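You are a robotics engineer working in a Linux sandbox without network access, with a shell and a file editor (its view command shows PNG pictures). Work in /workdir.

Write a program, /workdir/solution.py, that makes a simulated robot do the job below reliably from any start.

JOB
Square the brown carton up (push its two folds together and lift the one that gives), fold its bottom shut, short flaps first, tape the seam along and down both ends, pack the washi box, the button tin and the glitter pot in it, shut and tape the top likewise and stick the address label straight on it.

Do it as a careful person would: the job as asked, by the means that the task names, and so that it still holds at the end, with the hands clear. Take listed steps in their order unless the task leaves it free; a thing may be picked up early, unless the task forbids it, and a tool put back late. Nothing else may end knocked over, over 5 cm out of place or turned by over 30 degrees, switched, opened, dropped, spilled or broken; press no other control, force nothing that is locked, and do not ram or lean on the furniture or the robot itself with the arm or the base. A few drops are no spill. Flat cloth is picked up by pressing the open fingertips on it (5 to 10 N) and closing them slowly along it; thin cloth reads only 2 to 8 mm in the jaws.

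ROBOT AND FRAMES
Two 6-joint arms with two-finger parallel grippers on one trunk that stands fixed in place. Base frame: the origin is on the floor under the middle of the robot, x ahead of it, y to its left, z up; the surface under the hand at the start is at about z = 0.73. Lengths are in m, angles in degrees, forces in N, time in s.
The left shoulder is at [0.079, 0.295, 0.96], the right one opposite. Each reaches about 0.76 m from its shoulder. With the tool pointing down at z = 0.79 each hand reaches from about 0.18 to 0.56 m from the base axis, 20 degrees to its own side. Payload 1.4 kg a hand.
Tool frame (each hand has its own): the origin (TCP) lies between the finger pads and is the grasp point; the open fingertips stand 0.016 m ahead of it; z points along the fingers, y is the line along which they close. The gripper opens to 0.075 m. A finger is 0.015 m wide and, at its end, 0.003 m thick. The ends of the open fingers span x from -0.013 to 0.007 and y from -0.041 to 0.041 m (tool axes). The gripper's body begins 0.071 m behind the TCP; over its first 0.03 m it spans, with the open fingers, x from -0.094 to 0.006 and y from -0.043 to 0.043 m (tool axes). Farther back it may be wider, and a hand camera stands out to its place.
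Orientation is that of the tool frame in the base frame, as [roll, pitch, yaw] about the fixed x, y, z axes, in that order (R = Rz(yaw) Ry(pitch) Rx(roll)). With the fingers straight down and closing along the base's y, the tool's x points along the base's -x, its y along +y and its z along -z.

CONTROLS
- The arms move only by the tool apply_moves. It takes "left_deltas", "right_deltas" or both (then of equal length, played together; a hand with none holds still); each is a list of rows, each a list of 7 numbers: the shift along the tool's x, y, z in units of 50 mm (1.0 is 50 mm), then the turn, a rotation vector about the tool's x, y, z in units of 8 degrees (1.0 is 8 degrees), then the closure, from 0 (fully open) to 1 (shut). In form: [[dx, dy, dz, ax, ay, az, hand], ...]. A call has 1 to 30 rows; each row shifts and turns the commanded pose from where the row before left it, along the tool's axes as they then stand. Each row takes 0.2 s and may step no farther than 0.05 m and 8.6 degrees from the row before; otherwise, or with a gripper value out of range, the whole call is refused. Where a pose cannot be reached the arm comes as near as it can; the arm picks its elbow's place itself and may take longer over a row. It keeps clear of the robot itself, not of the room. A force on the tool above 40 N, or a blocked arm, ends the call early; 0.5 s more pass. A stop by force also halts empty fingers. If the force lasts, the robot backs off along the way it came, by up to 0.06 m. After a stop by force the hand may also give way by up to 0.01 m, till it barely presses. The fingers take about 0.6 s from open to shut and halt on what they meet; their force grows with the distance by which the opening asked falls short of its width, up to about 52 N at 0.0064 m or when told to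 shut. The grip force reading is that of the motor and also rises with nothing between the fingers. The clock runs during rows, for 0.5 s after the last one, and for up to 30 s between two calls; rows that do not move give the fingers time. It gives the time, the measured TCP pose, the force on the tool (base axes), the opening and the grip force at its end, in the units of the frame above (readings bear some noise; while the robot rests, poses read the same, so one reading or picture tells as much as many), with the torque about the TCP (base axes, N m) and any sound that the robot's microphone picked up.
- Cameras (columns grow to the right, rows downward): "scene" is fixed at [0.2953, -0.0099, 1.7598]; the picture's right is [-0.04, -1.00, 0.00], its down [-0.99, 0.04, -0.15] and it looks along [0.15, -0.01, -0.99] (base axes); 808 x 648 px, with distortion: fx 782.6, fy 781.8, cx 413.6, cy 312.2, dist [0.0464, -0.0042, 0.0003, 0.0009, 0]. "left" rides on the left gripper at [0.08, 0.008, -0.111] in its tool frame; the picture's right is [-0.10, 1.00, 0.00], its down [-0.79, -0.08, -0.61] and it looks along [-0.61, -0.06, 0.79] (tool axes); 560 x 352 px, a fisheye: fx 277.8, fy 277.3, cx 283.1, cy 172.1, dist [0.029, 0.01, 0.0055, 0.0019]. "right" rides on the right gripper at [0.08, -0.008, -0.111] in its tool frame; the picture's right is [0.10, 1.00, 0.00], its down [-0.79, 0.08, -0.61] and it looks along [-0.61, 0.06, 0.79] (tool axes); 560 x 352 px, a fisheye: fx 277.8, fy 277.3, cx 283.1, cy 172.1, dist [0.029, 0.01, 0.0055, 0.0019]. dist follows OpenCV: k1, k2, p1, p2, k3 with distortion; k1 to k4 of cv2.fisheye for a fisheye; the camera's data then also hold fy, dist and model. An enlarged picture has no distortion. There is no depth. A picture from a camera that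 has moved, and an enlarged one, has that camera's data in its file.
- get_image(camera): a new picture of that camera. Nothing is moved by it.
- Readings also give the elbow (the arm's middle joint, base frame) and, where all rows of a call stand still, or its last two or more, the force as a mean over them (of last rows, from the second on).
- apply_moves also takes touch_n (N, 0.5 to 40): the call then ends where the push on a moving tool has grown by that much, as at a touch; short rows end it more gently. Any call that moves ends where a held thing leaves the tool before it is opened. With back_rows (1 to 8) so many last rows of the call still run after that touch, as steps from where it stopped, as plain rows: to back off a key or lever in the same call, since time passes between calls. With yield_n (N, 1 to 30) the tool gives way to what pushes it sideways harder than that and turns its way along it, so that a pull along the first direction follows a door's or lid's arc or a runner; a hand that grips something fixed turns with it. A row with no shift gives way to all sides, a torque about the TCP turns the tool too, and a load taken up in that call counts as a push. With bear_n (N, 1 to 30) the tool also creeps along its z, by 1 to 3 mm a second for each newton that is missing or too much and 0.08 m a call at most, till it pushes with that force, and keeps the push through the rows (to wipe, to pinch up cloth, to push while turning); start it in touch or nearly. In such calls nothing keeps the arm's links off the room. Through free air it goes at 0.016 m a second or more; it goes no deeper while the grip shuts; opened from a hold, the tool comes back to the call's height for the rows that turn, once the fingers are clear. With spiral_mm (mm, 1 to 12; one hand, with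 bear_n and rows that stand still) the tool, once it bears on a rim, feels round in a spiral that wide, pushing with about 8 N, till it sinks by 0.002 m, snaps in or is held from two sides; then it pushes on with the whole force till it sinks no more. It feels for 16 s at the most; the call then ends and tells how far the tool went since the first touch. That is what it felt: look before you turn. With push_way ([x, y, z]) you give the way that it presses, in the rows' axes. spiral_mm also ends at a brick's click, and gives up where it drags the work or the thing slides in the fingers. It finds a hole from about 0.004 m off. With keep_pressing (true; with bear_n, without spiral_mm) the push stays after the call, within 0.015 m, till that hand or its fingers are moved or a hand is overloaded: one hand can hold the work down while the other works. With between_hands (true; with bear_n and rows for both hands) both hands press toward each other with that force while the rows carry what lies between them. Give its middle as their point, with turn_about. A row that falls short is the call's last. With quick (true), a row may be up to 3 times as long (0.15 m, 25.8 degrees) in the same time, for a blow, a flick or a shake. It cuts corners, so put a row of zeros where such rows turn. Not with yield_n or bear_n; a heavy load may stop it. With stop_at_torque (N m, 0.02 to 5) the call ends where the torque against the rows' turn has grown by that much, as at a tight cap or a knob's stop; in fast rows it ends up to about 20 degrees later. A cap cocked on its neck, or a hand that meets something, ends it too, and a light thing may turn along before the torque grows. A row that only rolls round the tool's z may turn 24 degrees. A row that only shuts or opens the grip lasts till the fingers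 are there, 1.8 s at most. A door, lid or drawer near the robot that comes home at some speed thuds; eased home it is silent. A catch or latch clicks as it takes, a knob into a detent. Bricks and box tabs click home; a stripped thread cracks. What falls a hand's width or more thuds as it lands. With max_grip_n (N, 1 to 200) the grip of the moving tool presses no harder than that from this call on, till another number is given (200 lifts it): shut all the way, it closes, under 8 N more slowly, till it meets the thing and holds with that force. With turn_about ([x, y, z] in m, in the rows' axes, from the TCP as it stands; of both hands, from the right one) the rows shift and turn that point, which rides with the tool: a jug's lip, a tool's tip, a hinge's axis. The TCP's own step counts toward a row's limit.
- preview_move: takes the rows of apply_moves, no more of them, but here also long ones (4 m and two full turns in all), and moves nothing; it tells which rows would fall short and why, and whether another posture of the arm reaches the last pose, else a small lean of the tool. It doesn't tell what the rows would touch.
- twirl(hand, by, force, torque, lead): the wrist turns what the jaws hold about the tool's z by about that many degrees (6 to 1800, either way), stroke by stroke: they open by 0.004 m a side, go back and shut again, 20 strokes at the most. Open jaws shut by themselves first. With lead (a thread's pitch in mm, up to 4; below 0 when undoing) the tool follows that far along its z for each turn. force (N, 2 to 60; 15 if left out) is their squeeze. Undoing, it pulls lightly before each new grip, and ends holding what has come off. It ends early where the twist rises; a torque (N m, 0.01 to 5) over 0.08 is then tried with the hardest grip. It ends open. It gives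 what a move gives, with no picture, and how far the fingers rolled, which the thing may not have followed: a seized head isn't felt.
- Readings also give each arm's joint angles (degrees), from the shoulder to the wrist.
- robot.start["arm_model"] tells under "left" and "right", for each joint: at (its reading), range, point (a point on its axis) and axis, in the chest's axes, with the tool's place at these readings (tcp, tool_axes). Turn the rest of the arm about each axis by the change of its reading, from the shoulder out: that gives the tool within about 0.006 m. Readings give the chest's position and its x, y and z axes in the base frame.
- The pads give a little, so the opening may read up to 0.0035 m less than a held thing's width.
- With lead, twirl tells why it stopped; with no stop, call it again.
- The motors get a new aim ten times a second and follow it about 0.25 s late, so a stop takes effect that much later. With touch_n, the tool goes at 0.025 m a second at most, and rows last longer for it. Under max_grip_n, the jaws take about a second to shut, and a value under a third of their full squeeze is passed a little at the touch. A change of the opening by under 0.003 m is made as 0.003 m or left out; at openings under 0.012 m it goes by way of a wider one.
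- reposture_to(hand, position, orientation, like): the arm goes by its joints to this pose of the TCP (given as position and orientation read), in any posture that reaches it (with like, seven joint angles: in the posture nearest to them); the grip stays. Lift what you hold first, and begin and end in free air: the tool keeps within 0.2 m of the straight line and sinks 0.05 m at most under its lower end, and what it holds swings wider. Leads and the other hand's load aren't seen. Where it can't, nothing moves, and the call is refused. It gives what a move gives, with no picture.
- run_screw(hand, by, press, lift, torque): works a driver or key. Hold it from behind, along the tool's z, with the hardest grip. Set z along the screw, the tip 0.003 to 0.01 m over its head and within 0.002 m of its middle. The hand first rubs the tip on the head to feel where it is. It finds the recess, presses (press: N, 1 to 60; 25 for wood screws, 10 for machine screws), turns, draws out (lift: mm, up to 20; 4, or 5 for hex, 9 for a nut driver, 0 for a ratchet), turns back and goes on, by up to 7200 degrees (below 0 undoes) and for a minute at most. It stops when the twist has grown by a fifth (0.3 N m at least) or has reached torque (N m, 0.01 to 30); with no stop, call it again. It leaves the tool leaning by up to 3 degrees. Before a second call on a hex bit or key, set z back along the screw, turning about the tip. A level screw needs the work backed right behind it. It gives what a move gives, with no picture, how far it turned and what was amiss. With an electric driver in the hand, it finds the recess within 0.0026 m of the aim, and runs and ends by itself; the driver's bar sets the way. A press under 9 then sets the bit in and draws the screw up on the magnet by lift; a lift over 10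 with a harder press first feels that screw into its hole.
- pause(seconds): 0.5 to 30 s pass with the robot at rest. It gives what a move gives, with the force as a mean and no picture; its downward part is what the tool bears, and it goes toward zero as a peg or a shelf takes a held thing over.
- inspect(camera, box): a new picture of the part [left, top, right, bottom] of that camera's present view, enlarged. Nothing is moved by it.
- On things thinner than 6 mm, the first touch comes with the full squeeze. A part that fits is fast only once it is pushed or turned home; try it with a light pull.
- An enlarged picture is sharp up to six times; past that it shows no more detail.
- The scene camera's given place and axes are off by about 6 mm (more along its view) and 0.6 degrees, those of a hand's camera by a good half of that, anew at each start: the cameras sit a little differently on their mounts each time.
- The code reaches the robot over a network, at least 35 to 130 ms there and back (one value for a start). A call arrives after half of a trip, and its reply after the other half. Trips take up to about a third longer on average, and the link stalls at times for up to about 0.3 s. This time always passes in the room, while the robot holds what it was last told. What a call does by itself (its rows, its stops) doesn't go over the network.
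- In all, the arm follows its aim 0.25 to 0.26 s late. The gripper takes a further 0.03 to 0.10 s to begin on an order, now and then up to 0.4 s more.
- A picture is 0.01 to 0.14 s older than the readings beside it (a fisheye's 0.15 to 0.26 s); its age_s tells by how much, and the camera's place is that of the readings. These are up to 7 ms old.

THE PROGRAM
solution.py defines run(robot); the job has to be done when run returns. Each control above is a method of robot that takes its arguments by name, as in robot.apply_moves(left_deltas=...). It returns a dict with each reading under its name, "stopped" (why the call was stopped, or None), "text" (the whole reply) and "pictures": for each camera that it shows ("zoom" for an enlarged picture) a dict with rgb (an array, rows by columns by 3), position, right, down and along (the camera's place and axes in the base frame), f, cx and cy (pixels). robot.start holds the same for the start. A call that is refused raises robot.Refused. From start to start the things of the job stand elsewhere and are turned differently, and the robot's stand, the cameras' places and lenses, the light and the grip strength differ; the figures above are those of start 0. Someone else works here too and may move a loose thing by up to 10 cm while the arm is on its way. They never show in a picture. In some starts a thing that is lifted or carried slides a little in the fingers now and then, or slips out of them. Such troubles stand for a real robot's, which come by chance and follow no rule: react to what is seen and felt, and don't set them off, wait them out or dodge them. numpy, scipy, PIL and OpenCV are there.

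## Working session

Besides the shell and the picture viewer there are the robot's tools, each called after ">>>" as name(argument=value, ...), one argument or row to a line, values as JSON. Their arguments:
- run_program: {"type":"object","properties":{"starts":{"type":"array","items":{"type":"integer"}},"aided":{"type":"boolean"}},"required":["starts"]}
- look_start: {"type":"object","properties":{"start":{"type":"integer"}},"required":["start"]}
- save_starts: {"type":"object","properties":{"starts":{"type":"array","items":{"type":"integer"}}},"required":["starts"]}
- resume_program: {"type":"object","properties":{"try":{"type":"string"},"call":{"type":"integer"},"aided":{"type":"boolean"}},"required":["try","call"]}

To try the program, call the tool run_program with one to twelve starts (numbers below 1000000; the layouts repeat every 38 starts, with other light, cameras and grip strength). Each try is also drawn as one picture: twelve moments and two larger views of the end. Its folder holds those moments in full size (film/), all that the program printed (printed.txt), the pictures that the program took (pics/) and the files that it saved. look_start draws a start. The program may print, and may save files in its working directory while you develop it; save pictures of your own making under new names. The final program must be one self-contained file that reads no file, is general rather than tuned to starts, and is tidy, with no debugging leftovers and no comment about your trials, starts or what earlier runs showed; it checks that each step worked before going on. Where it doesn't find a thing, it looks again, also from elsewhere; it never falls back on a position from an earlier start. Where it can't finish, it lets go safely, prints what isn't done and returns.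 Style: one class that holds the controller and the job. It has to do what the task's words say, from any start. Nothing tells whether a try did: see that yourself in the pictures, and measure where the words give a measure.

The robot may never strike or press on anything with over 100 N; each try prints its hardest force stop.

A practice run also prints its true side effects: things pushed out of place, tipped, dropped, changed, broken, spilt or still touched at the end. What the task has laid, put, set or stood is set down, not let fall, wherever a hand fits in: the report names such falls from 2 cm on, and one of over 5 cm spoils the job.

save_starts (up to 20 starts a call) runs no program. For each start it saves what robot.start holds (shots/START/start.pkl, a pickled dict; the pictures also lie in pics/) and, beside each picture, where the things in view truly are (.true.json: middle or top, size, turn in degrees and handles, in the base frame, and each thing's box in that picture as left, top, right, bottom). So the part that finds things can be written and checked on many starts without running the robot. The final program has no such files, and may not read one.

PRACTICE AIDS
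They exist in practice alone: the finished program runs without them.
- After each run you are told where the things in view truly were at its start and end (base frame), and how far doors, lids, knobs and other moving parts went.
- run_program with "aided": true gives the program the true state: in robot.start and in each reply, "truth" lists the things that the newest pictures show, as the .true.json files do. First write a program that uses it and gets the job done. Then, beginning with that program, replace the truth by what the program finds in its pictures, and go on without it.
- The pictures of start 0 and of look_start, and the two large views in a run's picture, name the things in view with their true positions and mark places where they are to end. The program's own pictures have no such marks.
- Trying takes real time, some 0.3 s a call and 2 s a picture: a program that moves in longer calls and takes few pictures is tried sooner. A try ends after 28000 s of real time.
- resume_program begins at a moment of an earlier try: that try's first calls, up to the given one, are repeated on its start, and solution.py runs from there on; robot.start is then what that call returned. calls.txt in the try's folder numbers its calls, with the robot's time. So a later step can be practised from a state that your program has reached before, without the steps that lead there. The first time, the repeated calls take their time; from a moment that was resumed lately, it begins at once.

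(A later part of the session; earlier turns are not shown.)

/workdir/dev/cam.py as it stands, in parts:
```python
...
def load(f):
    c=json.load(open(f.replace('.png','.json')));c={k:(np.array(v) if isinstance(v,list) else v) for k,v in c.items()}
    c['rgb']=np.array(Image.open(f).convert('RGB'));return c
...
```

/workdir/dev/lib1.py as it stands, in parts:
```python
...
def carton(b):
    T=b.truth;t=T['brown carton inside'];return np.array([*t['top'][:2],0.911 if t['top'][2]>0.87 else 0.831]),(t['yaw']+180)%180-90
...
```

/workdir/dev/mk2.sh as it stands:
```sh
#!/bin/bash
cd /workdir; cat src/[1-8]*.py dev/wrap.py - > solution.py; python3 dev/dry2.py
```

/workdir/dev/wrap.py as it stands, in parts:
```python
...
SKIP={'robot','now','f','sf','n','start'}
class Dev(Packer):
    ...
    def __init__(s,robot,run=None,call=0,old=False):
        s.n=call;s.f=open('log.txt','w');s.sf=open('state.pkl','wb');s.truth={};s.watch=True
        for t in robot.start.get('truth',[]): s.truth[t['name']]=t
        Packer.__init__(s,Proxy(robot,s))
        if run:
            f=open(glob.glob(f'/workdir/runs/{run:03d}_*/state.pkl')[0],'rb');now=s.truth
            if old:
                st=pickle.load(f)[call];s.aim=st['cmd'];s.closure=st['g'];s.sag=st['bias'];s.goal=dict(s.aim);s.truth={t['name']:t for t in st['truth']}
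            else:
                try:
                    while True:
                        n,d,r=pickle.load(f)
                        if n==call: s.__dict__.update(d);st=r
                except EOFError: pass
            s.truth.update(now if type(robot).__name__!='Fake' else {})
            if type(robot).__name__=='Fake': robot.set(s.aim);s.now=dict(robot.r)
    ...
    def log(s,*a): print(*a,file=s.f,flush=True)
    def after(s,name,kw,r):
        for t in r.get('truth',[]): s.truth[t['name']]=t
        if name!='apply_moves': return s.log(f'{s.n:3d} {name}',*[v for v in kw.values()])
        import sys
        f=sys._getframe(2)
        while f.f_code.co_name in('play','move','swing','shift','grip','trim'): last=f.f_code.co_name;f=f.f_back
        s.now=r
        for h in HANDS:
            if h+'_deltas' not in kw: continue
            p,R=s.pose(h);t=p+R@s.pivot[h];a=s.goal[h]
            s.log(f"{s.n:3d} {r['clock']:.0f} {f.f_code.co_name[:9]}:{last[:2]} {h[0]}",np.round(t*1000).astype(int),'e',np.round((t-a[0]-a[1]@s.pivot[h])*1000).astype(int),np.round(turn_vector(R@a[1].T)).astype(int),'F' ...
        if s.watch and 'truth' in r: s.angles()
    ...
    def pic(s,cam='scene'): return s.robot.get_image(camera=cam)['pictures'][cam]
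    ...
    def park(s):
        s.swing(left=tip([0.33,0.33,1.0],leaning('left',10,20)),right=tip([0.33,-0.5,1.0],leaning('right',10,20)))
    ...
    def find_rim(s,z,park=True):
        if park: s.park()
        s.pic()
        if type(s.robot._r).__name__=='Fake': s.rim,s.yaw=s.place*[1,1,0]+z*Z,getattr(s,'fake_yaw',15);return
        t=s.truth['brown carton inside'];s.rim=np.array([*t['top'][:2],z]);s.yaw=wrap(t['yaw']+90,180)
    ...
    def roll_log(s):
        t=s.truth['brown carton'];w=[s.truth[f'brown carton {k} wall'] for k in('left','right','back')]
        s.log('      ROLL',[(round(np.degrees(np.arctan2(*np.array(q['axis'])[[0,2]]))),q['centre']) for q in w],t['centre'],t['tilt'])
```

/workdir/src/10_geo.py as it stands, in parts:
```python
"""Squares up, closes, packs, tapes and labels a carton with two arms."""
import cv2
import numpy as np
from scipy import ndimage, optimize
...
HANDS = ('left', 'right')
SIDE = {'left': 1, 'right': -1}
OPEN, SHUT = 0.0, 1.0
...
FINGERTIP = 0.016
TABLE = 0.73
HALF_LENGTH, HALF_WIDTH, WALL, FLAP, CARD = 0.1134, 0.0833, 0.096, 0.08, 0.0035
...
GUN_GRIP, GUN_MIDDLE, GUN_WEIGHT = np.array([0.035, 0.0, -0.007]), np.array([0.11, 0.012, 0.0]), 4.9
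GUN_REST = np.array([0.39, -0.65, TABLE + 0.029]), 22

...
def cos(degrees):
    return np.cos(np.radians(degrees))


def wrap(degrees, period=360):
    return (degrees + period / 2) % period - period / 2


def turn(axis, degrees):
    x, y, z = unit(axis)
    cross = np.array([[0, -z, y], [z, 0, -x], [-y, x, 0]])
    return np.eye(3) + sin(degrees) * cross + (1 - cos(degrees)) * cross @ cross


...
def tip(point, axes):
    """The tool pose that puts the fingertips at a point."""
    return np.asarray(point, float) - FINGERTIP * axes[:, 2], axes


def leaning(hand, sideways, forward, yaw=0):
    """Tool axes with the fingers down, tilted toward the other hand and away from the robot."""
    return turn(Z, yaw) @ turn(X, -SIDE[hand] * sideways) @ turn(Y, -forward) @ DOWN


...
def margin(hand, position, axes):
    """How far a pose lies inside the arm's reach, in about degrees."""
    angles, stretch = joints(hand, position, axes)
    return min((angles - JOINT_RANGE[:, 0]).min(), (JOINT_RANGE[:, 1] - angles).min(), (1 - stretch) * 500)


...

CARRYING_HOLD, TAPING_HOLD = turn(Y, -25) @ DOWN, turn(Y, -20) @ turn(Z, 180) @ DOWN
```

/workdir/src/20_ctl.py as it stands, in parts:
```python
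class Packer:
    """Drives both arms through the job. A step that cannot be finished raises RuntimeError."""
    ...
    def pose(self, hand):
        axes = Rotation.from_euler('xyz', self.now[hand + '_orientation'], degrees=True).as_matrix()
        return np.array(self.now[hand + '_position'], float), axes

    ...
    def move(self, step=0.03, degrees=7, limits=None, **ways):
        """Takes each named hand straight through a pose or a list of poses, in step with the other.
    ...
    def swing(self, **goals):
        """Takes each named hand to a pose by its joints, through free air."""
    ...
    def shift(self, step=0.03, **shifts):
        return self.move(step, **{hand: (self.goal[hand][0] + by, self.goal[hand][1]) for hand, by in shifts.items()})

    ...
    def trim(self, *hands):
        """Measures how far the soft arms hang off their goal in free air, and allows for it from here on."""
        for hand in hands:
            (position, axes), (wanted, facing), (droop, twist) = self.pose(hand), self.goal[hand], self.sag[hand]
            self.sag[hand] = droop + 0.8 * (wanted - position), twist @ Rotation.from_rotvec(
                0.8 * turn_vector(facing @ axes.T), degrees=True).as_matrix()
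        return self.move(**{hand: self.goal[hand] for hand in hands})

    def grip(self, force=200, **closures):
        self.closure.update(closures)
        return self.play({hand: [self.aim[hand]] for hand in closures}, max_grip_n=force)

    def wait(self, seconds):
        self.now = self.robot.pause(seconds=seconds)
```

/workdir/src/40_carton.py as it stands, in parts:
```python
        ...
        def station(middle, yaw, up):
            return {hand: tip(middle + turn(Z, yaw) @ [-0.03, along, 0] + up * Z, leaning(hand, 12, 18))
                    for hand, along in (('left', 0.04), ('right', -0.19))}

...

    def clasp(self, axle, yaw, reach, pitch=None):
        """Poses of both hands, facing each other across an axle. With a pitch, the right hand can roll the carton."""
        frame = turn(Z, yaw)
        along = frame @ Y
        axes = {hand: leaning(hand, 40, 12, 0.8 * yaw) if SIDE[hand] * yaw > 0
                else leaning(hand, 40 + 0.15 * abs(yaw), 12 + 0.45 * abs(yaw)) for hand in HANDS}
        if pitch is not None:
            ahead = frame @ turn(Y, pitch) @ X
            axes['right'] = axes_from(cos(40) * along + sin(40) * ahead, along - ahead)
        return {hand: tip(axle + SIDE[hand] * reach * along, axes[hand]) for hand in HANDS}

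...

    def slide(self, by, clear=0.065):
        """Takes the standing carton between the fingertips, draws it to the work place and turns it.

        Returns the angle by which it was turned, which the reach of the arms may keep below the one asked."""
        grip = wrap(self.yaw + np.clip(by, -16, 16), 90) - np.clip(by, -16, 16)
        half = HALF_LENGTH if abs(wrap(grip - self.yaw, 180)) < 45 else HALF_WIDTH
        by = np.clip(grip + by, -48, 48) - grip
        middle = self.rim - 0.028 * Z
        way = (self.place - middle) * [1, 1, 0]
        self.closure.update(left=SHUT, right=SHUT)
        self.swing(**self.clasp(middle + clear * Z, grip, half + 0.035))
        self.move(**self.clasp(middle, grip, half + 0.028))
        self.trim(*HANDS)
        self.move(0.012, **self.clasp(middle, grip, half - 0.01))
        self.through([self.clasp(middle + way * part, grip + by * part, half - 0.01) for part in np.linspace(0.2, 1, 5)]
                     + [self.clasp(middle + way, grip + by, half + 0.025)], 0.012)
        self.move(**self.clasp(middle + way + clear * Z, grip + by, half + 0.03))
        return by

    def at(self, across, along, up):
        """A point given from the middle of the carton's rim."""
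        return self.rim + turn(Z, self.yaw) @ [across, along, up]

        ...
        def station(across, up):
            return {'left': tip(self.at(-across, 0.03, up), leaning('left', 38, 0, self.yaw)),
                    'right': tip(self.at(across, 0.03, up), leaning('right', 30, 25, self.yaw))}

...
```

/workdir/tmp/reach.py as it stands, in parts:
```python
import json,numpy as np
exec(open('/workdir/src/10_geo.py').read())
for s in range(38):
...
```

View /workdir/tmp/m.png

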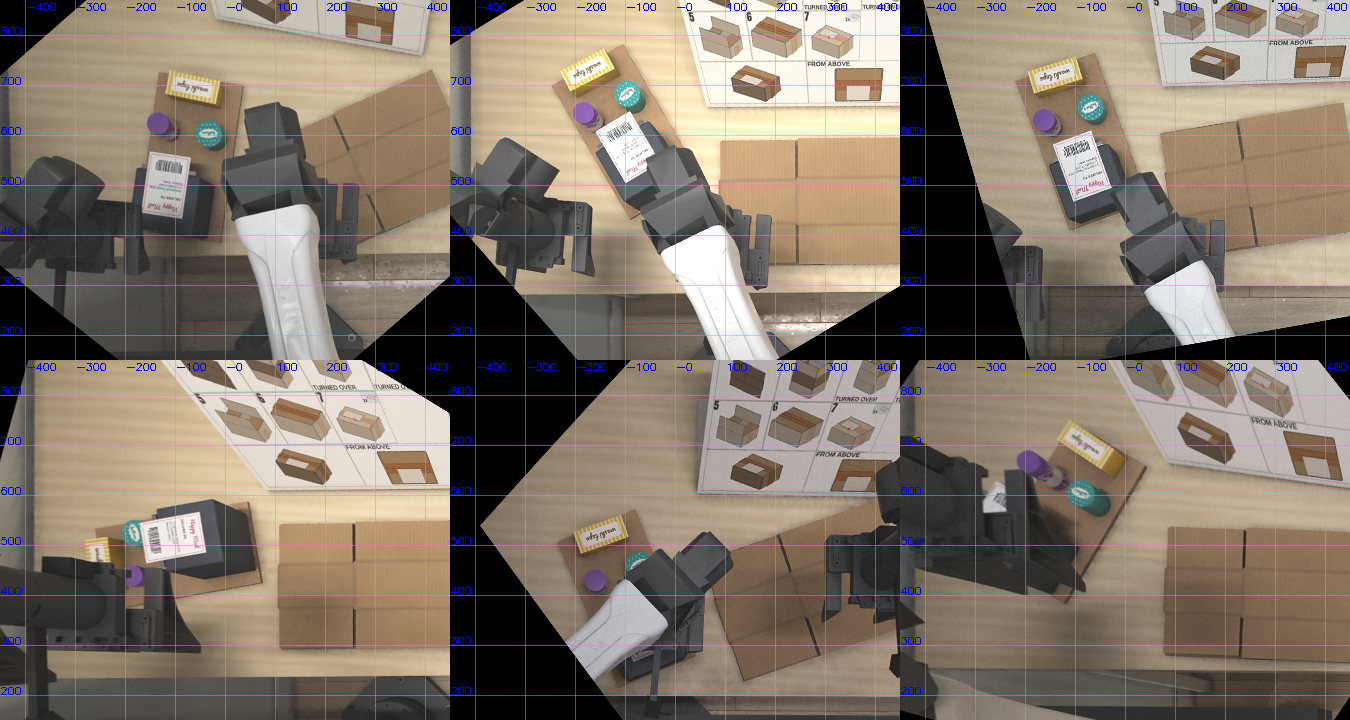

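```bash
cd /workdir; python3 - <<'E'
import re
s=open('src/40_carton.py').read()
a=s.index("    def clasp(self");b=s.index("    def slide(self")
s=s[:a]+'''    def clasp(self, axle, yaw, reach, force=0):
        """Poses of both hands, their fingertips facing each other along an axle."""
        along = turn(Z, yaw) @ Y
        axes = {hand: leaning(hand, 40, 12, 0.8 * yaw) if SIDE[hand] * yaw > 0
                else leaning(hand, 40 + 0.15 * abs(yaw), 12 + 0.45 * abs(yaw)) for hand in HANDS}
        return {hand: (*tip(axle + SIDE[hand] * reach * along, axes[hand]), -SIDE[hand] * force * along) for hand in HANDS}

    def through(self, stations, step=0.02):
        return self.move(step, **{hand: [station[hand] for station in stations] for hand in HANDS})

    def turn_over(self, landing):
        """Lifts the carton between the fingertips so that its bottom swings down, and rolls it onto the table."""
        def held(ahead, height, reach=HALF_LENGTH, force=12):
            return self.clasp(landing + ahead * X + height * Z, 0, reach, force)

        axle = self.at(-0.018, 0, -0.081)
        self.closure.update(left=SHUT, right=SHUT)
        self.swing(**self.clasp(axle + 0.13 * Z, self.yaw, HALF_LENGTH + 0.05))
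        self.move(**self.clasp(axle, self.yaw, HALF_LENGTH + 0.03))
        self.trim(*HANDS)
        self.through([self.clasp(axle + up * Z, self.yaw, HALF_LENGTH, force) for up, force in ((0, 0), (0, 12), (0.075, 12))], 0.008)
        self.through([held(-0.08, 0.17), held(-0.085, 0.148)], 0.012)
        self.wait(1.5)
        self.through([held(-0.045, 0.126), held(-0.005, 0.102), held(0.018, 0.078), held(0.018, 0.078, force=0)], 0.008)
        self.through([held(0.018, 0.08, HALF_LENGTH + 0.035, 0), held(0.018, 0.21, HALF_LENGTH + 0.05, 0)])

'''+s[b:]
open('src/40_carton.py','w').write(s)
s=open('src/10_geo.py').read()
s=s.replace('import cv2\n','from collections import namedtuple\n\nimport cv2\n')
s=s.replace("GUN_REST = ","""MAT, FLOOR = TABLE + 0.006, TABLE + 0.008
GOODS = {'button tin': (0.052, 0.052, 0.032), 'glitter pot': (0.042, 0.042, 0.05), 'washi box': (0.1, 0.046, 0.028)}
SLOTS = {'button tin': (0.02, 0.062, -22), 'glitter pot': (0.034, -0.006, 0), 'washi box': (-0.034, -0.005, 0)}
GUN_REST = """)
s=s.replace("CARRYING_HOLD, TAPING_HOLD =","""# An upright box: the middle of its top, its turn, and its length, width and height.
Block = namedtuple('Block', 'top yaw size')

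# The open hand as balls in the tool's axes: x, y, z and radius. The first two are the fingertips.
HAND_BALLS = np.array([(x, side * y, z, radius) for x, y, z, radius in (
    (-0.003, 0.038, 0.012, 0.007), (0, 0.038, -0.02, 0.008), (-0.025, 0.038, -0.012, 0.008), (-0.05, 0.038, -0.036, 0.008),
    (-0.08, 0.036, -0.064, 0.01), (-0.08, 0.03, -0.088, 0.016), (-0.008, 0.03, -0.088, 0.016), (-0.044, 0.01, -0.125, 0.04),
    (-0.044, 0.01, -0.17, 0.04), (0.04, 0, -0.122, 0.01), (0.088, 0.005, -0.12, 0.02)) for side in (1, -1)])


def distance(points, block):
    local = (points - block.top) @ turn(Z, block.yaw)
    local[..., :2] = abs(local[..., :2]) - np.array(block.size[:2]) / 2
    return np.linalg.norm(np.maximum(local, 0), axis=-1)


def clearance(position, axes, blocks):
    \"\"\"The least gap between the hand and the blocks or the mat.\"\"\"
    points, radii = position + HAND_BALLS[:, :3] @ axes.T, HAND_BALLS[:, 3]
    return min((points[:, 2] - MAT - radii)[6:].min(), *((distance(points, block) - radii).min() for block in blocks))


CARRYING_HOLD, TAPING_HOLD =""")
open('src/10_geo.py','w').write(s)
E
cat > src/60_pack.py <<'E'

    # The goods

    def others(self, name):
        return [block for other, block in self.things.items() if other != name]

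    def grasp(self, thing, yaw, lean):
        """The pose that takes a thing by its sides, the camera toward yaw + 180 and lowered by the lean."""
        return thing.top - (0.017 + 0.2 * (thing.size[2] - 0.028) - FINGERTIP * cos(lean)) * Z, leaning('left', 0, lean, yaw)

    def best_grasp(self, hand, name, thing, leans):
        """Worth, yaw and lean of the best way to take a thing. The worth is below zero where there is none."""
        def worth(yaw, lean):
            position, axes = self.grasp(thing, yaw, lean)
            reach = min(margin(hand, position + up * Z, axes) for up in (0, 0.07)) - 2
            return reach if reach < 0 else min(1.5 * reach, 1000 * clearance(position, axes, blocks) - 5, 20) * (1 - abs(lean - 12) / 100)

        blocks = self.others(name)
        yaws = range(-180, 180, 12) if thing.size[0] == thing.size[1] else (thing.yaw, thing.yaw + 180)
        return max((worth(yaw, lean), yaw, lean) for yaw in yaws for lean in leans)

    def take(self, hand, name, yaw, lean):
        """Lifts a thing a little. False where the fingers did not get it."""
        position, axes = self.grasp(self.things[name], yaw, lean)
        self.closure[hand] = OPEN
        self.travel(hand, position + 0.065 * Z, axes)
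        self.trim(hand)
        self.move(0.012, **{hand: (position + self.sight(hand, name), axes)})
        self.grip(12, **{hand: SHUT})
        self.shift(0.015, **{hand: 0.07 * Z})
        return self.holds(hand, name)

    def holds(self, hand, name):
        return abs(self.now[hand + '_opening'] - GOODS[name][1]) < 0.008

    def travel(self, hand, position, axes):
        """Goes to a pose by way of a height that clears the open carton."""
        here, facing = self.goal[hand]
        self.move(**{hand: (np.r_[here[:2], max(here[2], self.ceiling(hand, here, facing))], facing)})
        self.swing(**{hand: (np.r_[position[:2], self.ceiling(hand, position, axes)], axes)})
        self.move(**{hand: (position, axes)})

    def ceiling(self, hand, position, axes):
        near = distance(np.r_[position[:2], TABLE], self.things['carton'])
        return max(position[2], np.interp(near, [0.1, 0.2], [0.975, 0.9]))

    def set_down(self, hand, name, pose):
        """Lowers a held thing from a little above a pose, lets go of it and draws the hand up."""
        self.move(0.015, **{hand: (pose[0] + 0.02 * Z, pose[1])})
        self.trim(hand)
        self.move(0.006, **{hand: (pose[0] - 0.002 * Z, pose[1])})
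        self.grip(**{hand: 1 - (GOODS[name][1] + 0.012) / 0.075})
        self.shift(0.015, **{hand: 0.055 * Z})

    def free_spot(self, hand, name, lean):
        """Where a hand at this lean can put a thing so that the right hand can take it for the carton."""
        best = 0, None, None
        for x in self.place[0] + np.arange(-0.1, 0.11, 0.04):
            for y in np.arange(-0.13, 0.06, 0.03):
                for yaw in range(-120, 121, 30):
                    spot = Block(np.array([x, y, TABLE + GOODS[name][2]]), yaw, GOODS[name])
                    position, axes = self.grasp(spot, yaw, lean)
                    worth = min(1.5 * margin(hand, position + 0.07 * Z, axes) - 3, 1.5 * margin(hand, position, axes) - 3,
                                1000 * clearance(position, axes, self.others(name)) - 5, 25,
                                1000 * min(distance(spot.top, block) for block in self.others(name)) - 500 * spot.size[0] - 15)
                    if worth > best[0]:
                        worth = min(worth, self.best_grasp('right', name, spot, [SLOTS[name][2]])[0])
                        best = max(best, (worth, spot, yaw), key=lambda choice: choice[0])
        return best[1:]

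    def bring_near(self, hand, name, yaw, lean):
        """Moves a thing to where the right hand reaches it with the fingers down."""
        spot, turned = self.free_spot(hand, name, lean)
        if spot is None:
            raise RuntimeError(f'there is no room for the {name} beside the carton')
        if self.take(hand, name, yaw, lean):
            position, axes = self.grasp(spot, turned, lean)
            self.travel(hand, position + 0.06 * Z, axes)
            self.set_down(hand, name, (position, axes))
            self.things[name] = spot

    def draw_near(self, name):
        """Draws a thing that no hand can take toward the left arm, under its fingertips."""
        def pressing(point, roll):
            heading = np.degrees(np.arctan2(point[1] - 0.3, point[0] - 0.06))
            poses = [tip(point, leaning('left', 0, lean, heading) @ turn(Z, roll)) for lean in range(10, 61, 5)]
            return next((pose for pose in poses if margin('left', pose[0] + 0.04 * Z, pose[1]) > 5), poses[-1])

        def worth(by, roll):
            way = [thing.top + part * by for part in (0, 0.33, 0.67, 1)]
            room = min(min(distance(point, block) for point in way[1:] for block in blocks) - thing.size[0] / 2,
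                       *(clearance(*pressing(point, roll), blocks) for point in way))
            return 4 * min(room, 0.015) - max(np.hypot(way[-1][0] - 0.06, way[-1][1] - 0.3), 0.5) - 0.1 * np.linalg.norm(by)

        thing, blocks = self.things[name], self.others(name)
        by, roll = max(((length * turn(Z, heading) @ X, roll) for length in (0.05, 0.1, 0.15, 0.2)
                        for heading in range(90, 271, 15) for roll in (-90, 90)), key=lambda choice: worth(*choice))
        position, axes = pressing(thing.top, roll)
        self.closure['left'] = SHUT
        self.travel('left', position + 0.03 * Z, axes)
        self.trim('left')
        self.move(0.008, left=[(position, axes)] + [(*pressing(thing.top + part * by, roll), -7 * Z) for part in (0, 0.33, 0.67, 1)])
        self.move(left=(*pressing(thing.top + by + 0.05 * Z, roll), 0 * Z))

    def put_in(self, name, yaw):
        """Takes a thing with the right hand and sets it on the carton's floor."""
        across, along, lean = SLOTS[name]

        def over(across, along, up):
            spot = Block(self.at(across, along, 0) * [1, 1, 0] + (FLOOR + GOODS[name][2] + up) * Z, 0, GOODS[name])
            return self.grasp(spot, self.yaw - 90, lean)

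        entry = -0.012 - 0.0024 * lean
        if self.take('right', name, yaw, lean):
            self.travel('right', *over(0, entry, 0.19))
            self.trim('right')
            self.move(0.02, right=[over(0, entry, 0.07), over(across, along, 0.055)])
            self.set_down('right', name, over(across, along, 0))
            self.move(0.02, right=[over(0, entry, 0.08), over(0, entry, 0.19)])

    def pack(self, name):
        for _ in range(7):
            self.find_goods()
            thing = self.things[name]
            if distance(thing.top, self.things['carton']) == 0:
                return
            worth, yaw, _ = self.best_grasp('right', name, thing, [SLOTS[name][2]])
            if worth > 3:
                self.put_in(name, yaw)
                continue
            (worth, yaw, lean), hand = max((self.best_grasp(hand, name, thing, range(-28, 45, 8)), hand) for hand in HANDS)
            if worth > 0:
                self.bring_near(hand, name, yaw, lean)
            else:
                self.draw_near(name)
        raise RuntimeError(f'the {name} is not in the carton')
E
cat >> dev/wrap.py <<'E'
    def find_goods(s):
        s.park();s.pic();T=s.truth;s.things={}
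        for n,size in GOODS.items():
            t=T[n];s.things[n]=Block(np.array([*t['centre'][:2],t['centre'][2]+size[2]/2]),t['yaw'],size);s.log('      ',n,t['centre'],t['yaw'],t.get('tilt'))
        t=T.get('address label',{'centre':[0.765,0.175,0.811],'yaw':-105});s.things['feeder']=Block(np.array(t['centre'])+turn(Z,t['yaw'])@[0,0.014,0],t['yaw'],(0.12,0.142,0.075))
        s.find_rim(0.827,False);s.things['carton']=Block(s.rim+FLAP*Z,s.yaw,(2*HALF_WIDTH+.01,2*HALF_LENGTH+.01,0.177))
    def sight(s,hand,name): return 0*Z
E
cat > tmp/plan.py <<'E'
import json,numpy as np,pickle,time,glob
exec(''.join(open(f).read() for f in sorted(glob.glob('/workdir/src/[1-8]*.py'))))
np.set_printoptions(precision=2,suppress=True)
class R: start=pickle.load(open('/workdir/shots/22/start.pkl','rb'))
for s in range(38):
    T={}
    for k in('scene','left','right'):
        for t in json.load(open(f'/workdir/shots/{s}/pics/000_{k}.true.json'))['things']: T[t['name']]=t
    b=Packer(R);b.place=np.array([np.clip(T['brown carton']['centre'][0],0.37,0.47),-0.15,TABLE]);b.things={}
    for n,size in GOODS.items():
        t=T[n];b.things[n]=Block(np.array([*t['centre'][:2],t['centre'][2]+size[2]/2]),t['yaw'],size)
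    t=T['address label'];b.things['feeder']=Block(np.array(t['centre'])+turn(Z,t['yaw'])@[0,0.014,0],t['yaw'],(0.12,0.142,0.075))
    b.things['carton']=Block(np.array([b.place[0],-0.34,0.907]),0,(2*HALF_WIDTH+.01,2*HALF_LENGTH+.01,0.177))
    out=[];t0=time.time()
    for name in GOODS:
        thing=b.things[name];w,yaw,_=b.best_grasp('right',name,thing,[SLOTS[name][2]])
        if w>3: out.append(f'direct {w:.0f}')
        else:
            (w,yaw,lean),hand=max((b.best_grasp(hand,name,thing,range(-28,45,8)),hand) for hand in HANDS)
            if w>0:
                spot,turned=b.free_spot(hand,name,lean)
                out.append(f'{hand[0]} w{w:.0f} yaw{yaw:.0f} lean{lean} -> '+(f'{spot.top[:2]} {turned} w{b.best_grasp("right",name,spot,[SLOTS[name][2]])[0]:.0f}' if spot else 'NOSPOT'))
            else: out.append(f'DRAG {w:.0f}')
        del b.things[name]
    print(s,' | '.join(out),f'{time.time()-t0:.1f}s')
E
python3 tmp/plan.py
```

```text
0 l w15 yaw36 lean28 -> [ 0.37 -0.13] -120 w13 | l w20 yaw-108 lean12 -> [ 0.37 -0.1 ] -120 w18 | l w20 yaw-55 lean12 -> [ 0.37 -0.1 ] -120 w18 1.6s
1 l w19 yaw-36 lean12 -> [ 0.27 -0.13] 0 w13 | l w20 yaw12 lean12 -> [ 0.27 -0.13] 0 w18 | l w20 yaw245 lean12 -> [ 0.27 -0.13] 0 w18 2.5s
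2 l w15 yaw12 lean28 -> [ 0.37 -0.13] -120 w13 | l w17 yaw12 lean20 -> [ 0.37 -0.13] -90 w18 | l w20 yaw-80 lean12 -> [ 0.37 -0.1 ] -120 w18 1.3s
3 l w6 yaw-36 lean36 -> [ 0.37 -0.13] -120 w13 | l w18 yaw12 lean20 -> [ 0.37 -0.13] -90 w18 | l w3 yaw312 lean44 -> [ 0.37 -0.13] -120 w18 1.2s
4 r w6 yaw48 lean36 -> [ 0.37 -0.13] -60 w13 | l w17 yaw-36 lean28 -> [ 0.37 -0.13] -120 w18 | DRAG -79 0.9s
5 r w15 yaw36 lean28 -> [ 0.32 -0.13] -60 w13 | direct 11 | direct 18 0.9sTraceback (most recent call last):
  File "/workdir/tmp/plan.py", line 9, in <module>
    b=Packer(R);b.place=np.array([np.clip(T['brown carton']['centre'][0],0.37,0.47),-0.15,TABLE]);b.things={}
                                          ~^^^^^^^^^^^^^^^^
KeyError: 'brown carton'
```

```bash
cd /workdir; sed -i 's/np.arange(-0.1, 0.11, 0.04)/np.arange(-0.05, 0.11, 0.035)/' src/60_pack.py; sed -i "s/np.clip(T\['brown carton'\]\['centre'\]\[0\],0.37,0.47)/0.47/" tmp/plan.py; python3 tmp/plan.py | sed 's/  */ /g; s/yaw//g; s/lean/L/g' | awk 'NR%1==0' | cut -c1-170
```

```text
0 l w15 36 L28 -> [ 0.42 -0.13] -90 w13 | l w20 -108 L12 -> [ 0.42 -0.04] -120 w18 | l w20 -55 L12 -> [ 0.42 -0.07] -60 w18 1.2s
1 l w19 -36 L12 -> [ 0.42 -0.07] -90 w13 | l w20 12 L12 -> [ 0.42 -0.04] -120 w18 | l w20 245 L12 -> [ 0.42 -0.07] -60 w18 1.0s
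2 l w15 12 L28 -> [ 0.42 -0.13] -90 w13 | l w17 12 L20 -> [ 0.42 -0.1 ] -60 w18 | l w20 -80 L12 -> [ 0.42 -0.07] -60 w18 0.8s
3 l w6 -36 L36 -> [ 0.42 -0.13] -90 w13 | l w18 12 L20 -> [ 0.42 -0.1 ] -60 w18 | l w3 312 L44 -> [ 0.42 -0.13] 0 w18 0.7s
4 r w6 48 L36 -> [ 0.42 -0.13] -60 w13 | l w17 -36 L28 -> [ 0.42 -0.13] -60 w18 | DRAG -79 0.6s
5 r w15 36 L28 -> [ 0.42 -0.13] -60 w13 | direct 11 | direct 18 0.8s
6 l w19 -108 L12 -> [ 0.42 -0.07] -90 w13 | l w20 -48 L12 -> [ 0.42 -0.04] -120 w18 | l w20 1 L12 -> [ 0.42 -0.07] -60 w18 0.7s
7 direct 6 | l w16 -72 L20 -> [ 0.42 -0.1 ] -60 w18 | direct 14 0.2s
8 l w15 -12 L28 -> [ 0.42 -0.13] -90 w13 | l w17 -12 L20 -> [ 0.42 -0.1 ] -60 w18 | l w20 76 L12 -> [ 0.42 -0.07] -60 w18 1.3s
9 l w15 -24 L28 -> [ 0.42 -0.13] -90 w13 | l w18 -12 L20 -> [ 0.42 -0.1 ] -60 w18 | l w20 67 L12 -> [ 0.42 -0.07] -60 w18 1.2s
10 l w18 -108 L12 -> [ 0.42 -0.07] -90 w13 | l w9 48 L44 -> [ 0.42 -0.13] -90 w18 | l w17 2 L28 -> [ 0.42 -0.1 ] -30 w18 1.5s
11 l w19 -72 L12 -> [ 0.42 -0.07] -90 w13 | l w20 -12 L12 -> [ 0.42 -0.04] -120 w18 | l w20 35 L12 -> [ 0.42 -0.07] -60 w18 0.9s
12 l w19 84 L12 -> [ 0.42 -0.07] -120 w7 | l w20 72 L12 -> [ 0.42 -0.07] -90 w9 | l w20 7 L12 -> NOSPOT 0.5s
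13 l w15 24 L28 -> [ 0.42 -0.13] -90 w13 | l w17 36 L28 -> [ 0.42 -0.13] -90 w18 | direct 4 0.8s
14 l w14 12 L28 -> [ 0.42 -0.13] -90 w13 | l w18 24 L20 -> [ 0.42 -0.1 ] -60 w18 | l w20 -79 L12 -> [ 0.42 -0.07] -60 w18 0.9s
15 l w15 12 L28 -> [ 0.42 -0.13] -90 w13 | l w17 24 L28 -> [ 0.42 -0.13] -90 w18 | l w20 -81 L12 -> [ 0.42 -0.07] -60 w18 1.0s
16 l w15 -12 L20 -> [ 0.42 -0.1 ] -90 w13 | l w18 0 L20 -> [ 0.42 -0.1 ] -60 w18 | l w20 80 L12 -> [ 0.42 -0.07] -60 w18 1.2s
17 l w15 24 L28 -> [ 0.42 -0.13] -90 w13 | l w20 -120 L12 -> [ 0.42 -0.04] -120 w18 | r w20 107 L12 -> [ 0.42 -0.13] 0 w18 1.1s
18 l w17 96 L4 -> [ 0.42 -0.07] 60 w13 | l w20 84 L12 -> [ 0.42 -0.04] -120 w18 | l w20 18 L12 -> [ 0.42 -0.07] -60 w18 0.7s
19 l w16 84 L12 -> [ 0.42 -0.07] -90 w13 | l w20 84 L12 -> [ 0.42 -0.04] -120 w18 | l w20 23 L12 -> [ 0.42 -0.07] -60 w18 0.7s
20 l w18 84 L12 -> [ 0.42 -0.07] -90 w13 | l w20 84 L12 -> [ 0.42 -0.04] -120 w18 | l w20 7 L12 -> [ 0.42 -0.07] -60 w18 0.5s
21 direct 5 | l w20 60 L12 -> [ 0.42 -0.04] -120 w18 | l w20 290 L12 -> [ 0.42 -0.07] -60 w18 0.4s
22 l w13 -12 L36 -> [ 0.42 -0.13] -90 w13 | l w15 0 L36 -> [ 0.42 -0.13] -90 w18 | l w17 72 L28 -> [ 0.42 -0.1 ] -30 w18 1.7s
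23 DRAG -3 | l w13 0 L36 -> [ 0.42 -0.13] -90 w18 | DRAG -80 0.5s
24 l w13 12 L28 -> [ 0.42 -0.13] -90 w13 | l w13 -60 L36 -> [ 0.42 -0.13] -90 w18 | DRAG -42 1.0s
25 l w15 -36 L28 -> [ 0.42 -0.13] -90 w13 | l w18 -36 L20 -> [ 0.42 -0.1 ] -60 w18 | l w20 46 L12 -> [ 0.42 -0.07] -60 w18 1.2s
26 l w8 -60 L36 -> [ 0.42 -0.13] -90 w13 | l w20 96 L12 -> [ 0.42 -0.04] -120 w18 | l w18 349 L20 -> [ 0.42 -0.1 ] -30 w18 1.2s
27 l w3 -60 L44 -> [ 0.42 -0.13] -60 w13 | l w15 -12 L28 -> [ 0.42 -0.13] -60 w18 | DRAG -71 0.5s
28 l w13 24 L28 -> [ 0.42 -0.13] -90 w13 | l w18 -12 L20 -> [ 0.42 -0.1 ] -60 w18 | DRAG -71 0.9s
29 l w19 84 L12 -> [ 0.42 -0.07] -90 w13 | l w20 84 L12 -> [ 0.42 -0.04] -120 w18 | l w20 12 L12 -> [ 0.42 -0.07] -60 w18 0.5s
30 l w19 0 L12 -> [ 0.42 -0.07] -90 w13 | l w20 60 L12 -> [ 0.42 -0.04] -120 w18 | DRAG -3 0.9s
31 l w19 72 L12 -> [ 0.42 -0.07] -120 w7 | l w20 84 L12 -> [ 0.42 -0.07] -60 w18 | l w20 2 L12 -> NOSPOT 0.5s
32 l w14 -72 L28 -> [ 0.42 -0.13] -90 w13 | l w20 84 L12 -> [ 0.42 -0.04] -120 w18 | l w20 12 L12 -> [ 0.42 -0.07] -60 w18 1.0s
33 l w7 -60 L36 -> [ 0.42 -0.13] -90 w13 | l w18 60 L20 -> [ 0.42 -0.1 ] -60 w18 | DRAG -23 1.0s
34 l w19 -24 L12 -> [ 0.42 -0.07] -90 w13 | l w20 36 L12 -> [ 0.42 -0.04] -120 w18 | DRAG -31 0.7s
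35 l w13 36 L28 -> [ 0.42 -0.13] -90 w13 | l w18 36 L20 -> [ 0.42 -0.1 ] -60 w18 | DRAG -78 1.1s
36 l w15 0 L28 -> [ 0.42 -0.13] -90 w13 | l w18 0 L20 -> [ 0.42 -0.1 ] -60 w18 | l w20 85 L12 -> [ 0.42 -0.07] -60 w18 1.3s
37 l w18 -108 L12 -> [ 0.42 -0.07] -90 w13 | l w20 -72 L12 -> [ 0.42 -0.04] -120 w18 | l w20 -15 L12 -> [ 0.42 -0.07] -60 w18 1.0s
```

```bash
cd /workdir; sed -i 's/range(-28, 45, 8)/range(20, 45, 6)/; s/abs(lean - 12) \/ 100/abs(lean) \/ 150/; s/np.arange(-0.13, 0.06, 0.03)/np.arange(-0.145, -0.04, 0.02)/' src/60_pack.py; sed -i 's/range(-28,45,8)/range(20,45,6)/' tmp/plan.py; python3 tmp/plan.py | sed 's/  */ /g; s/yaw//g; s/lean/L/g' | grep -E 'NOSPOT|DRAG|w[0-6] ' | cut -c1-170
dev/mk2.sh <<'E'
def run(robot):
    b=Dev(robot,66,191);b.watch=False
    b.turn_over(b.place*[1,0,1]-0.34*Y);b.roll_log()
    b.find_goods()
    if type(robot).__name__=='Fake':
        b.rim[1]=-0.34;b.yaw=0;b.things['carton']=b.things['carton']._replace(top=b.rim+FLAP*Z,yaw=0);b.holds=lambda *a:True
        for n in GOODS:
            w,yaw,lean=b.best_grasp('left',n,b.things[n],range(20,45,6));b.bring_near('left',n,yaw,lean)
            b.park();b.put_in(n,b.best_grasp('right',n,b.things[n],[SLOTS[n][2]])[1]);del b.things[n];b.park()
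        return
    for n in GOODS: b.pack(n)
E
```

```text
3 l w7 -48 L38 -> [ 0.42 -0.14] -90 w17 | l w17 12 L20 -> [ 0.42 -0.1 ] -60 w20 | l w3 312 L44 -> [ 0.42 -0.12] 0 w20 0.7s
4 r w6 48 L38 -> [ 0.42 -0.14] -60 w17 | l w16 -36 L32 -> [ 0.42 -0.12] -60 w20 | DRAG -84 0.7s
23 DRAG -3 | l w12 0 L38 -> [ 0.42 -0.14] -90 w20 | DRAG -84 0.4s
24 l w12 0 L26 -> [ 0.42 -0.12] -90 w17 | l w13 -60 L38 -> [ 0.42 -0.14] -90 w20 | DRAG -55 0.8s
27 l w3 -60 L44 -> [ 0.42 -0.14] -60 w17 | l w14 -12 L32 -> [ 0.42 -0.12] -60 w20 | DRAG -73 0.5s
28 l w12 24 L26 -> [ 0.42 -0.12] -90 w17 | l w17 -12 L20 -> [ 0.42 -0.1 ] -60 w20 | DRAG -80 0.6s
30 l w13 60 L26 -> [ 0.42 -0.12] -90 w17 | l w17 48 L20 -> [ 0.42 -0.1 ] -60 w20 | DRAG -4 0.6s
33 l w7 -60 L32 -> [ 0.42 -0.14] -90 w17 | l w17 60 L20 -> [ 0.42 -0.1 ] -60 w20 | DRAG -25 0.6s
34 l w13 36 L26 -> [ 0.42 -0.12] -90 w17 | l w17 36 L20 -> [ 0.42 -0.1 ] -60 w20 | DRAG -31 0.5s
35 l w12 36 L26 -> [ 0.42 -0.12] -90 w17 | l w17 36 L20 -> [ 0.42 -0.1 ] -60 w20 | DRAG -78 0.6s
eased call 7 right 16 [-39.  69.  14. 114.  52. -40.] 1.074Traceback (most recent call last):
  File "/workdir/dev/dry2.py", line 49, in <module>
    f=Fake();S.run(f);print('dry ok',f.n,'calls',round(f.r['clock']),'s')
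             ~~~~~^^^
  File "/workdir/solution.py", line 791, in run
    w,yaw,lean=b.best_grasp('left',n,b.things[n],range(20,45,6));b.bring_near('left',n,yaw,lean)
                                                                 ~~~~~~~~~~~~^^^^^^^^^^^^^^^^^^^
  File "/workdir/solution.py", line 625, in bring_near
    if self.take(hand, name, yaw, lean):
       ~~~~~~~~~^^^^^^^^^^^^^^^^^^^^^^^
  File "/workdir/solution.py", line 575, in take
    self.travel(hand, position + 0.065 * Z, axes)
    ~~~~~~~~~~~^^^^^^^^^^^^^^^^^^^^^^^^^^^^^^^^^^
  File "/workdir/solution.py", line 588, in travel
    self.move(**{hand: (np.r_[here[:2], max(here[2], self.ceiling(hand, here, facing))], facing)})
    ~~~~~~~~~^^^^^^^^^^^^^^^^^^^^^^^^^^^^^^^^^^^^^^^^^^^^^^^^^^^^^^^^^^^^^^^^^^^^^^^^^^^^^^^^^^^^^
  File "/workdir/solution.py", line 228, in move
    return self.play({hand: way[1:] for hand, way in poses.items()}, **(limits or {}))
           ~~~~~~~~~^^^^^^^^^^^^^^^^^^^^^^^^^^^^^^^^^^^^^^^^^^^^^^^^^^^^^^^^^^^^^^^^^^
  File "/workdir/solution.py", line 199, in play
    self.now = self.robot.apply_moves(**deltas, **limits)
               ~~~~~~~~~~~~~~~~~~~~~~^^^^^^^^^^^^^^^^^^^^
  File "/workdir/solution.py", line 695, in call
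    r=f(**kw);s._d.n+=1;s._d.after(k,kw,r);s._d.save();return r
                                           ~~~~~~~~~^^
  File "/workdir/solution.py", line 717, in save
    pickle.dump((s.n,{k:v for k,v in s.__dict__.items() if k not in SKIP and not k.startswith('_')},{k:v for k,v in s.now.items() if k not in('pictures','text','truth','arm_model')}),s.sf);s.sf.flush()
    ~~~~~~~~~~~^^^^^^^^^^^^^^^^^^^^^^^^^^^^^^^^^^^^^^^^^^^^^^^^^^^^^^^^^^^^^^^^^^^^^^^^^^^^^^^^^^^^^^^^^^^^^^^^^^^^^^^^^^^^^^^^^^^^^^^^^^^^^^^^^^^^^^^^^^^^^^^^^^^^^^^^^^^^^^^^^^^^^^^^^^^^^
AttributeError: Can't get local object 'run.<locals>.<lambda>'
```

```bash
cd /workdir; python3 - <<'E'
s=open('dev/wrap.py').read()
s=s.replace("{k:v for k,v in s.__dict__.items() if k not in SKIP and not k.startswith('_')}","{k:({n:tuple(q) for n,q in v.items()} if k=='things' else v) for k,v in s.__dict__.items() if k not in SKIP and not k.startswith('_') and not callable(v)}")
s=s.replace("            s.truth.update(now","            if hasattr(s,'things'): s.things={n:Block(*q) for n,q in s.things.items()}\n            s.truth.update(now")
open('dev/wrap.py','w').write(s)
E
cat > tmp/main.py <<'E'
def run(robot):
    b=Dev(robot,66,191);b.watch=False
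    b.turn_over(b.place*[1,0,1]-0.34*Y);b.roll_log()
    b.find_goods()
    if type(robot).__name__=='Fake':
        b.rim[1]=-0.34;b.yaw=0;b.things['carton']=b.things['carton']._replace(top=b.rim+FLAP*Z,yaw=0);b.holds=lambda *a:True
        for n in GOODS:
            w,yaw,lean=b.best_grasp('left',n,b.things[n],range(20,45,6));b.bring_near('left',n,yaw,lean)
            b.park();b.put_in(n,b.best_grasp('right',n,b.things[n],[SLOTS[n][2]])[1]);del b.things[n];b.park()
        return
    for n in GOODS: b.pack(n)
E
dev/mk2.sh < tmp/main.py
```

```text
eased call 7 right 16 [-39.  69.  14. 114.  52. -40.] 1.074
eased call 17 left 8 [ 45.  64.  14.  88.  48. -70.] 1.051
eased call 87 left 8 [ 55.  62.  14.  89. 111.  52.] 1.05
dry ok 113 calls 191 s
```

>>> resume_program(
  try="066_start22",
  call=191,
  aided=true,
)

```text
start 22: the program ran to its end; ended at 607 s after 137 calls; force stops 0; side effects: none; picture: runs/069_start22/film.png
truly, at the start (base frame, m): brown carton middle [0.484, -0.094, 0.732], turned -91.0 degrees; washi box middle [0.57, 0.227, 0.75], turned -108.0 degrees; brown carton inside top [0.442, -0.094, 0.813], turned -91.0 degrees; button tin middle [0.664, 0.248, 0.752], turned -95.0 degrees; glitter pot middle [0.641, 0.162, 0.761], turned -105.0 degrees; address label middle [0.765, 0.175, 0.811], turned -105.0 degrees; brown carton left bottom flap middle [0.4, -0.063, 0.738], turned to 0.0 degrees (shut 90.0, open 0.0); brown carton front bottom flap middle [0.395, -0.093, 0.732], turned to 0.0 degrees (shut 90.0, open 0.0); brown carton back bottom flap middle [0.393, -0.253, 0.741], turned to 0.0 degrees (shut 90.0, open 0.0); brown carton left wall middle [0.485, -0.064, 0.738], turned to 2.0 degrees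 (shut 90.0, open 0.0); brown carton back wall middle [0.482, -0.254, 0.741], turned to 178.0 degrees (shut 90.0, open 0.0); brown carton left top flap middle [0.57, -0.065, 0.738], turned to 0.0 degrees (shut 90.0, open 0.0); brown carton front top flap middle [0.573, -0.095, 0.732], turned to 0.0 degrees (shut 90.0, open 0.0); brown carton back top flap middle [0.571, -0.255, 0.741], turned to 0.0 degrees (shut 90.0, open 0.0)
truly, at the end (base frame, m): brown carton middle [0.366, -0.366, 0.78], turned 99.0 degrees; washi box middle [0.42, -0.357, 0.751], turned 100.0 degrees; brown carton inside top [0.447, -0.353, 0.738], turned 99.0 degrees; button tin middle [0.486, -0.288, 0.753], turned -15.0 degrees; glitter pot middle [0.482, -0.339, 0.759], turned 67.0 degrees; address label middle [0.765, 0.175, 0.811], turned -105.0 degrees; brown carton front top flap middle [0.366, -0.366, 0.869], turned to -0.7 degrees (shut 90.0, open 0.0); brown carton left top flap middle [0.465, -0.463, 0.865], turned to -0.2 degrees (shut 90.0, open 0.0); brown carton left wall middle [0.465, -0.463, 0.78], turned to 90.1 degrees (shut 90.0, open 0.0); brown carton back top flap middle [0.52, -0.341, 0.868], turned to 11.8 degrees (shut 90.0, open 0.0); red tape gun middle [0.463, -0.599, 0.759], turned 23.0 degrees; brown carton right top flap middle [0.429, -0.243, 0.865], turned to 0.0 degrees (shut 90.0, open 0.0); brown carton left bottom flap middle [0.459, -0.423, 0.736], turned to 89.9 degrees (shut 90.0, open 0.0); brown carton front bottom flap middle [0.406, -0.359, 0.732], turned to 90.2 degrees (shut 90.0, open 0.0); brown carton back wall middle [0.528, -0.34, 0.78], turned to 89.9 degrees (shut 90.0, open 0.0); brown carton back bottom flap middle [0.488, -0.346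, 0.732], turned to 90.2 degrees (shut 90.0, open 0.0)
truly, parts that move: brown carton left bottom flap turns from 90 (shut) to 0 (open) degrees: 0 at the start, 0 to 90 on the way, 89.9 at the end; brown carton front bottom flap turns from 90 (shut) to 0 (open) degrees: 0 at the start, 0 to 90.3 on the way, 90.2 at the end; brown carton back bottom flap turns from 90 (shut) to 0 (open) degrees: 0 at the start, 0 to 90.3 on the way, 90.2 at the end; brown carton left wall turns from 90 (shut) to 0 (open) degrees: 2 at the start, 2 to 90.1 on the way, 90.1 at the end; brown carton back wall turns from 90 (shut) to 0 (open) degrees: 178 at the start, 89.9 to 178 on the way, 89.9 at the end; brown carton left top flap turns from 90 (shut) to 0 (open) degrees: 0 at the start, -0.2 to 0 on the way, -0.2 at the end; brown carton front top flap turns from 90 (shut) to 0 (open) degrees: 0 at the start, -0.7 to 1.1 on the way, -0.7 at the end; brown carton back top flap turns from 90 (shut) to 0 (open) degrees: 0 at the start, -1 to 36.1 on the way, 11.8 at the end
```

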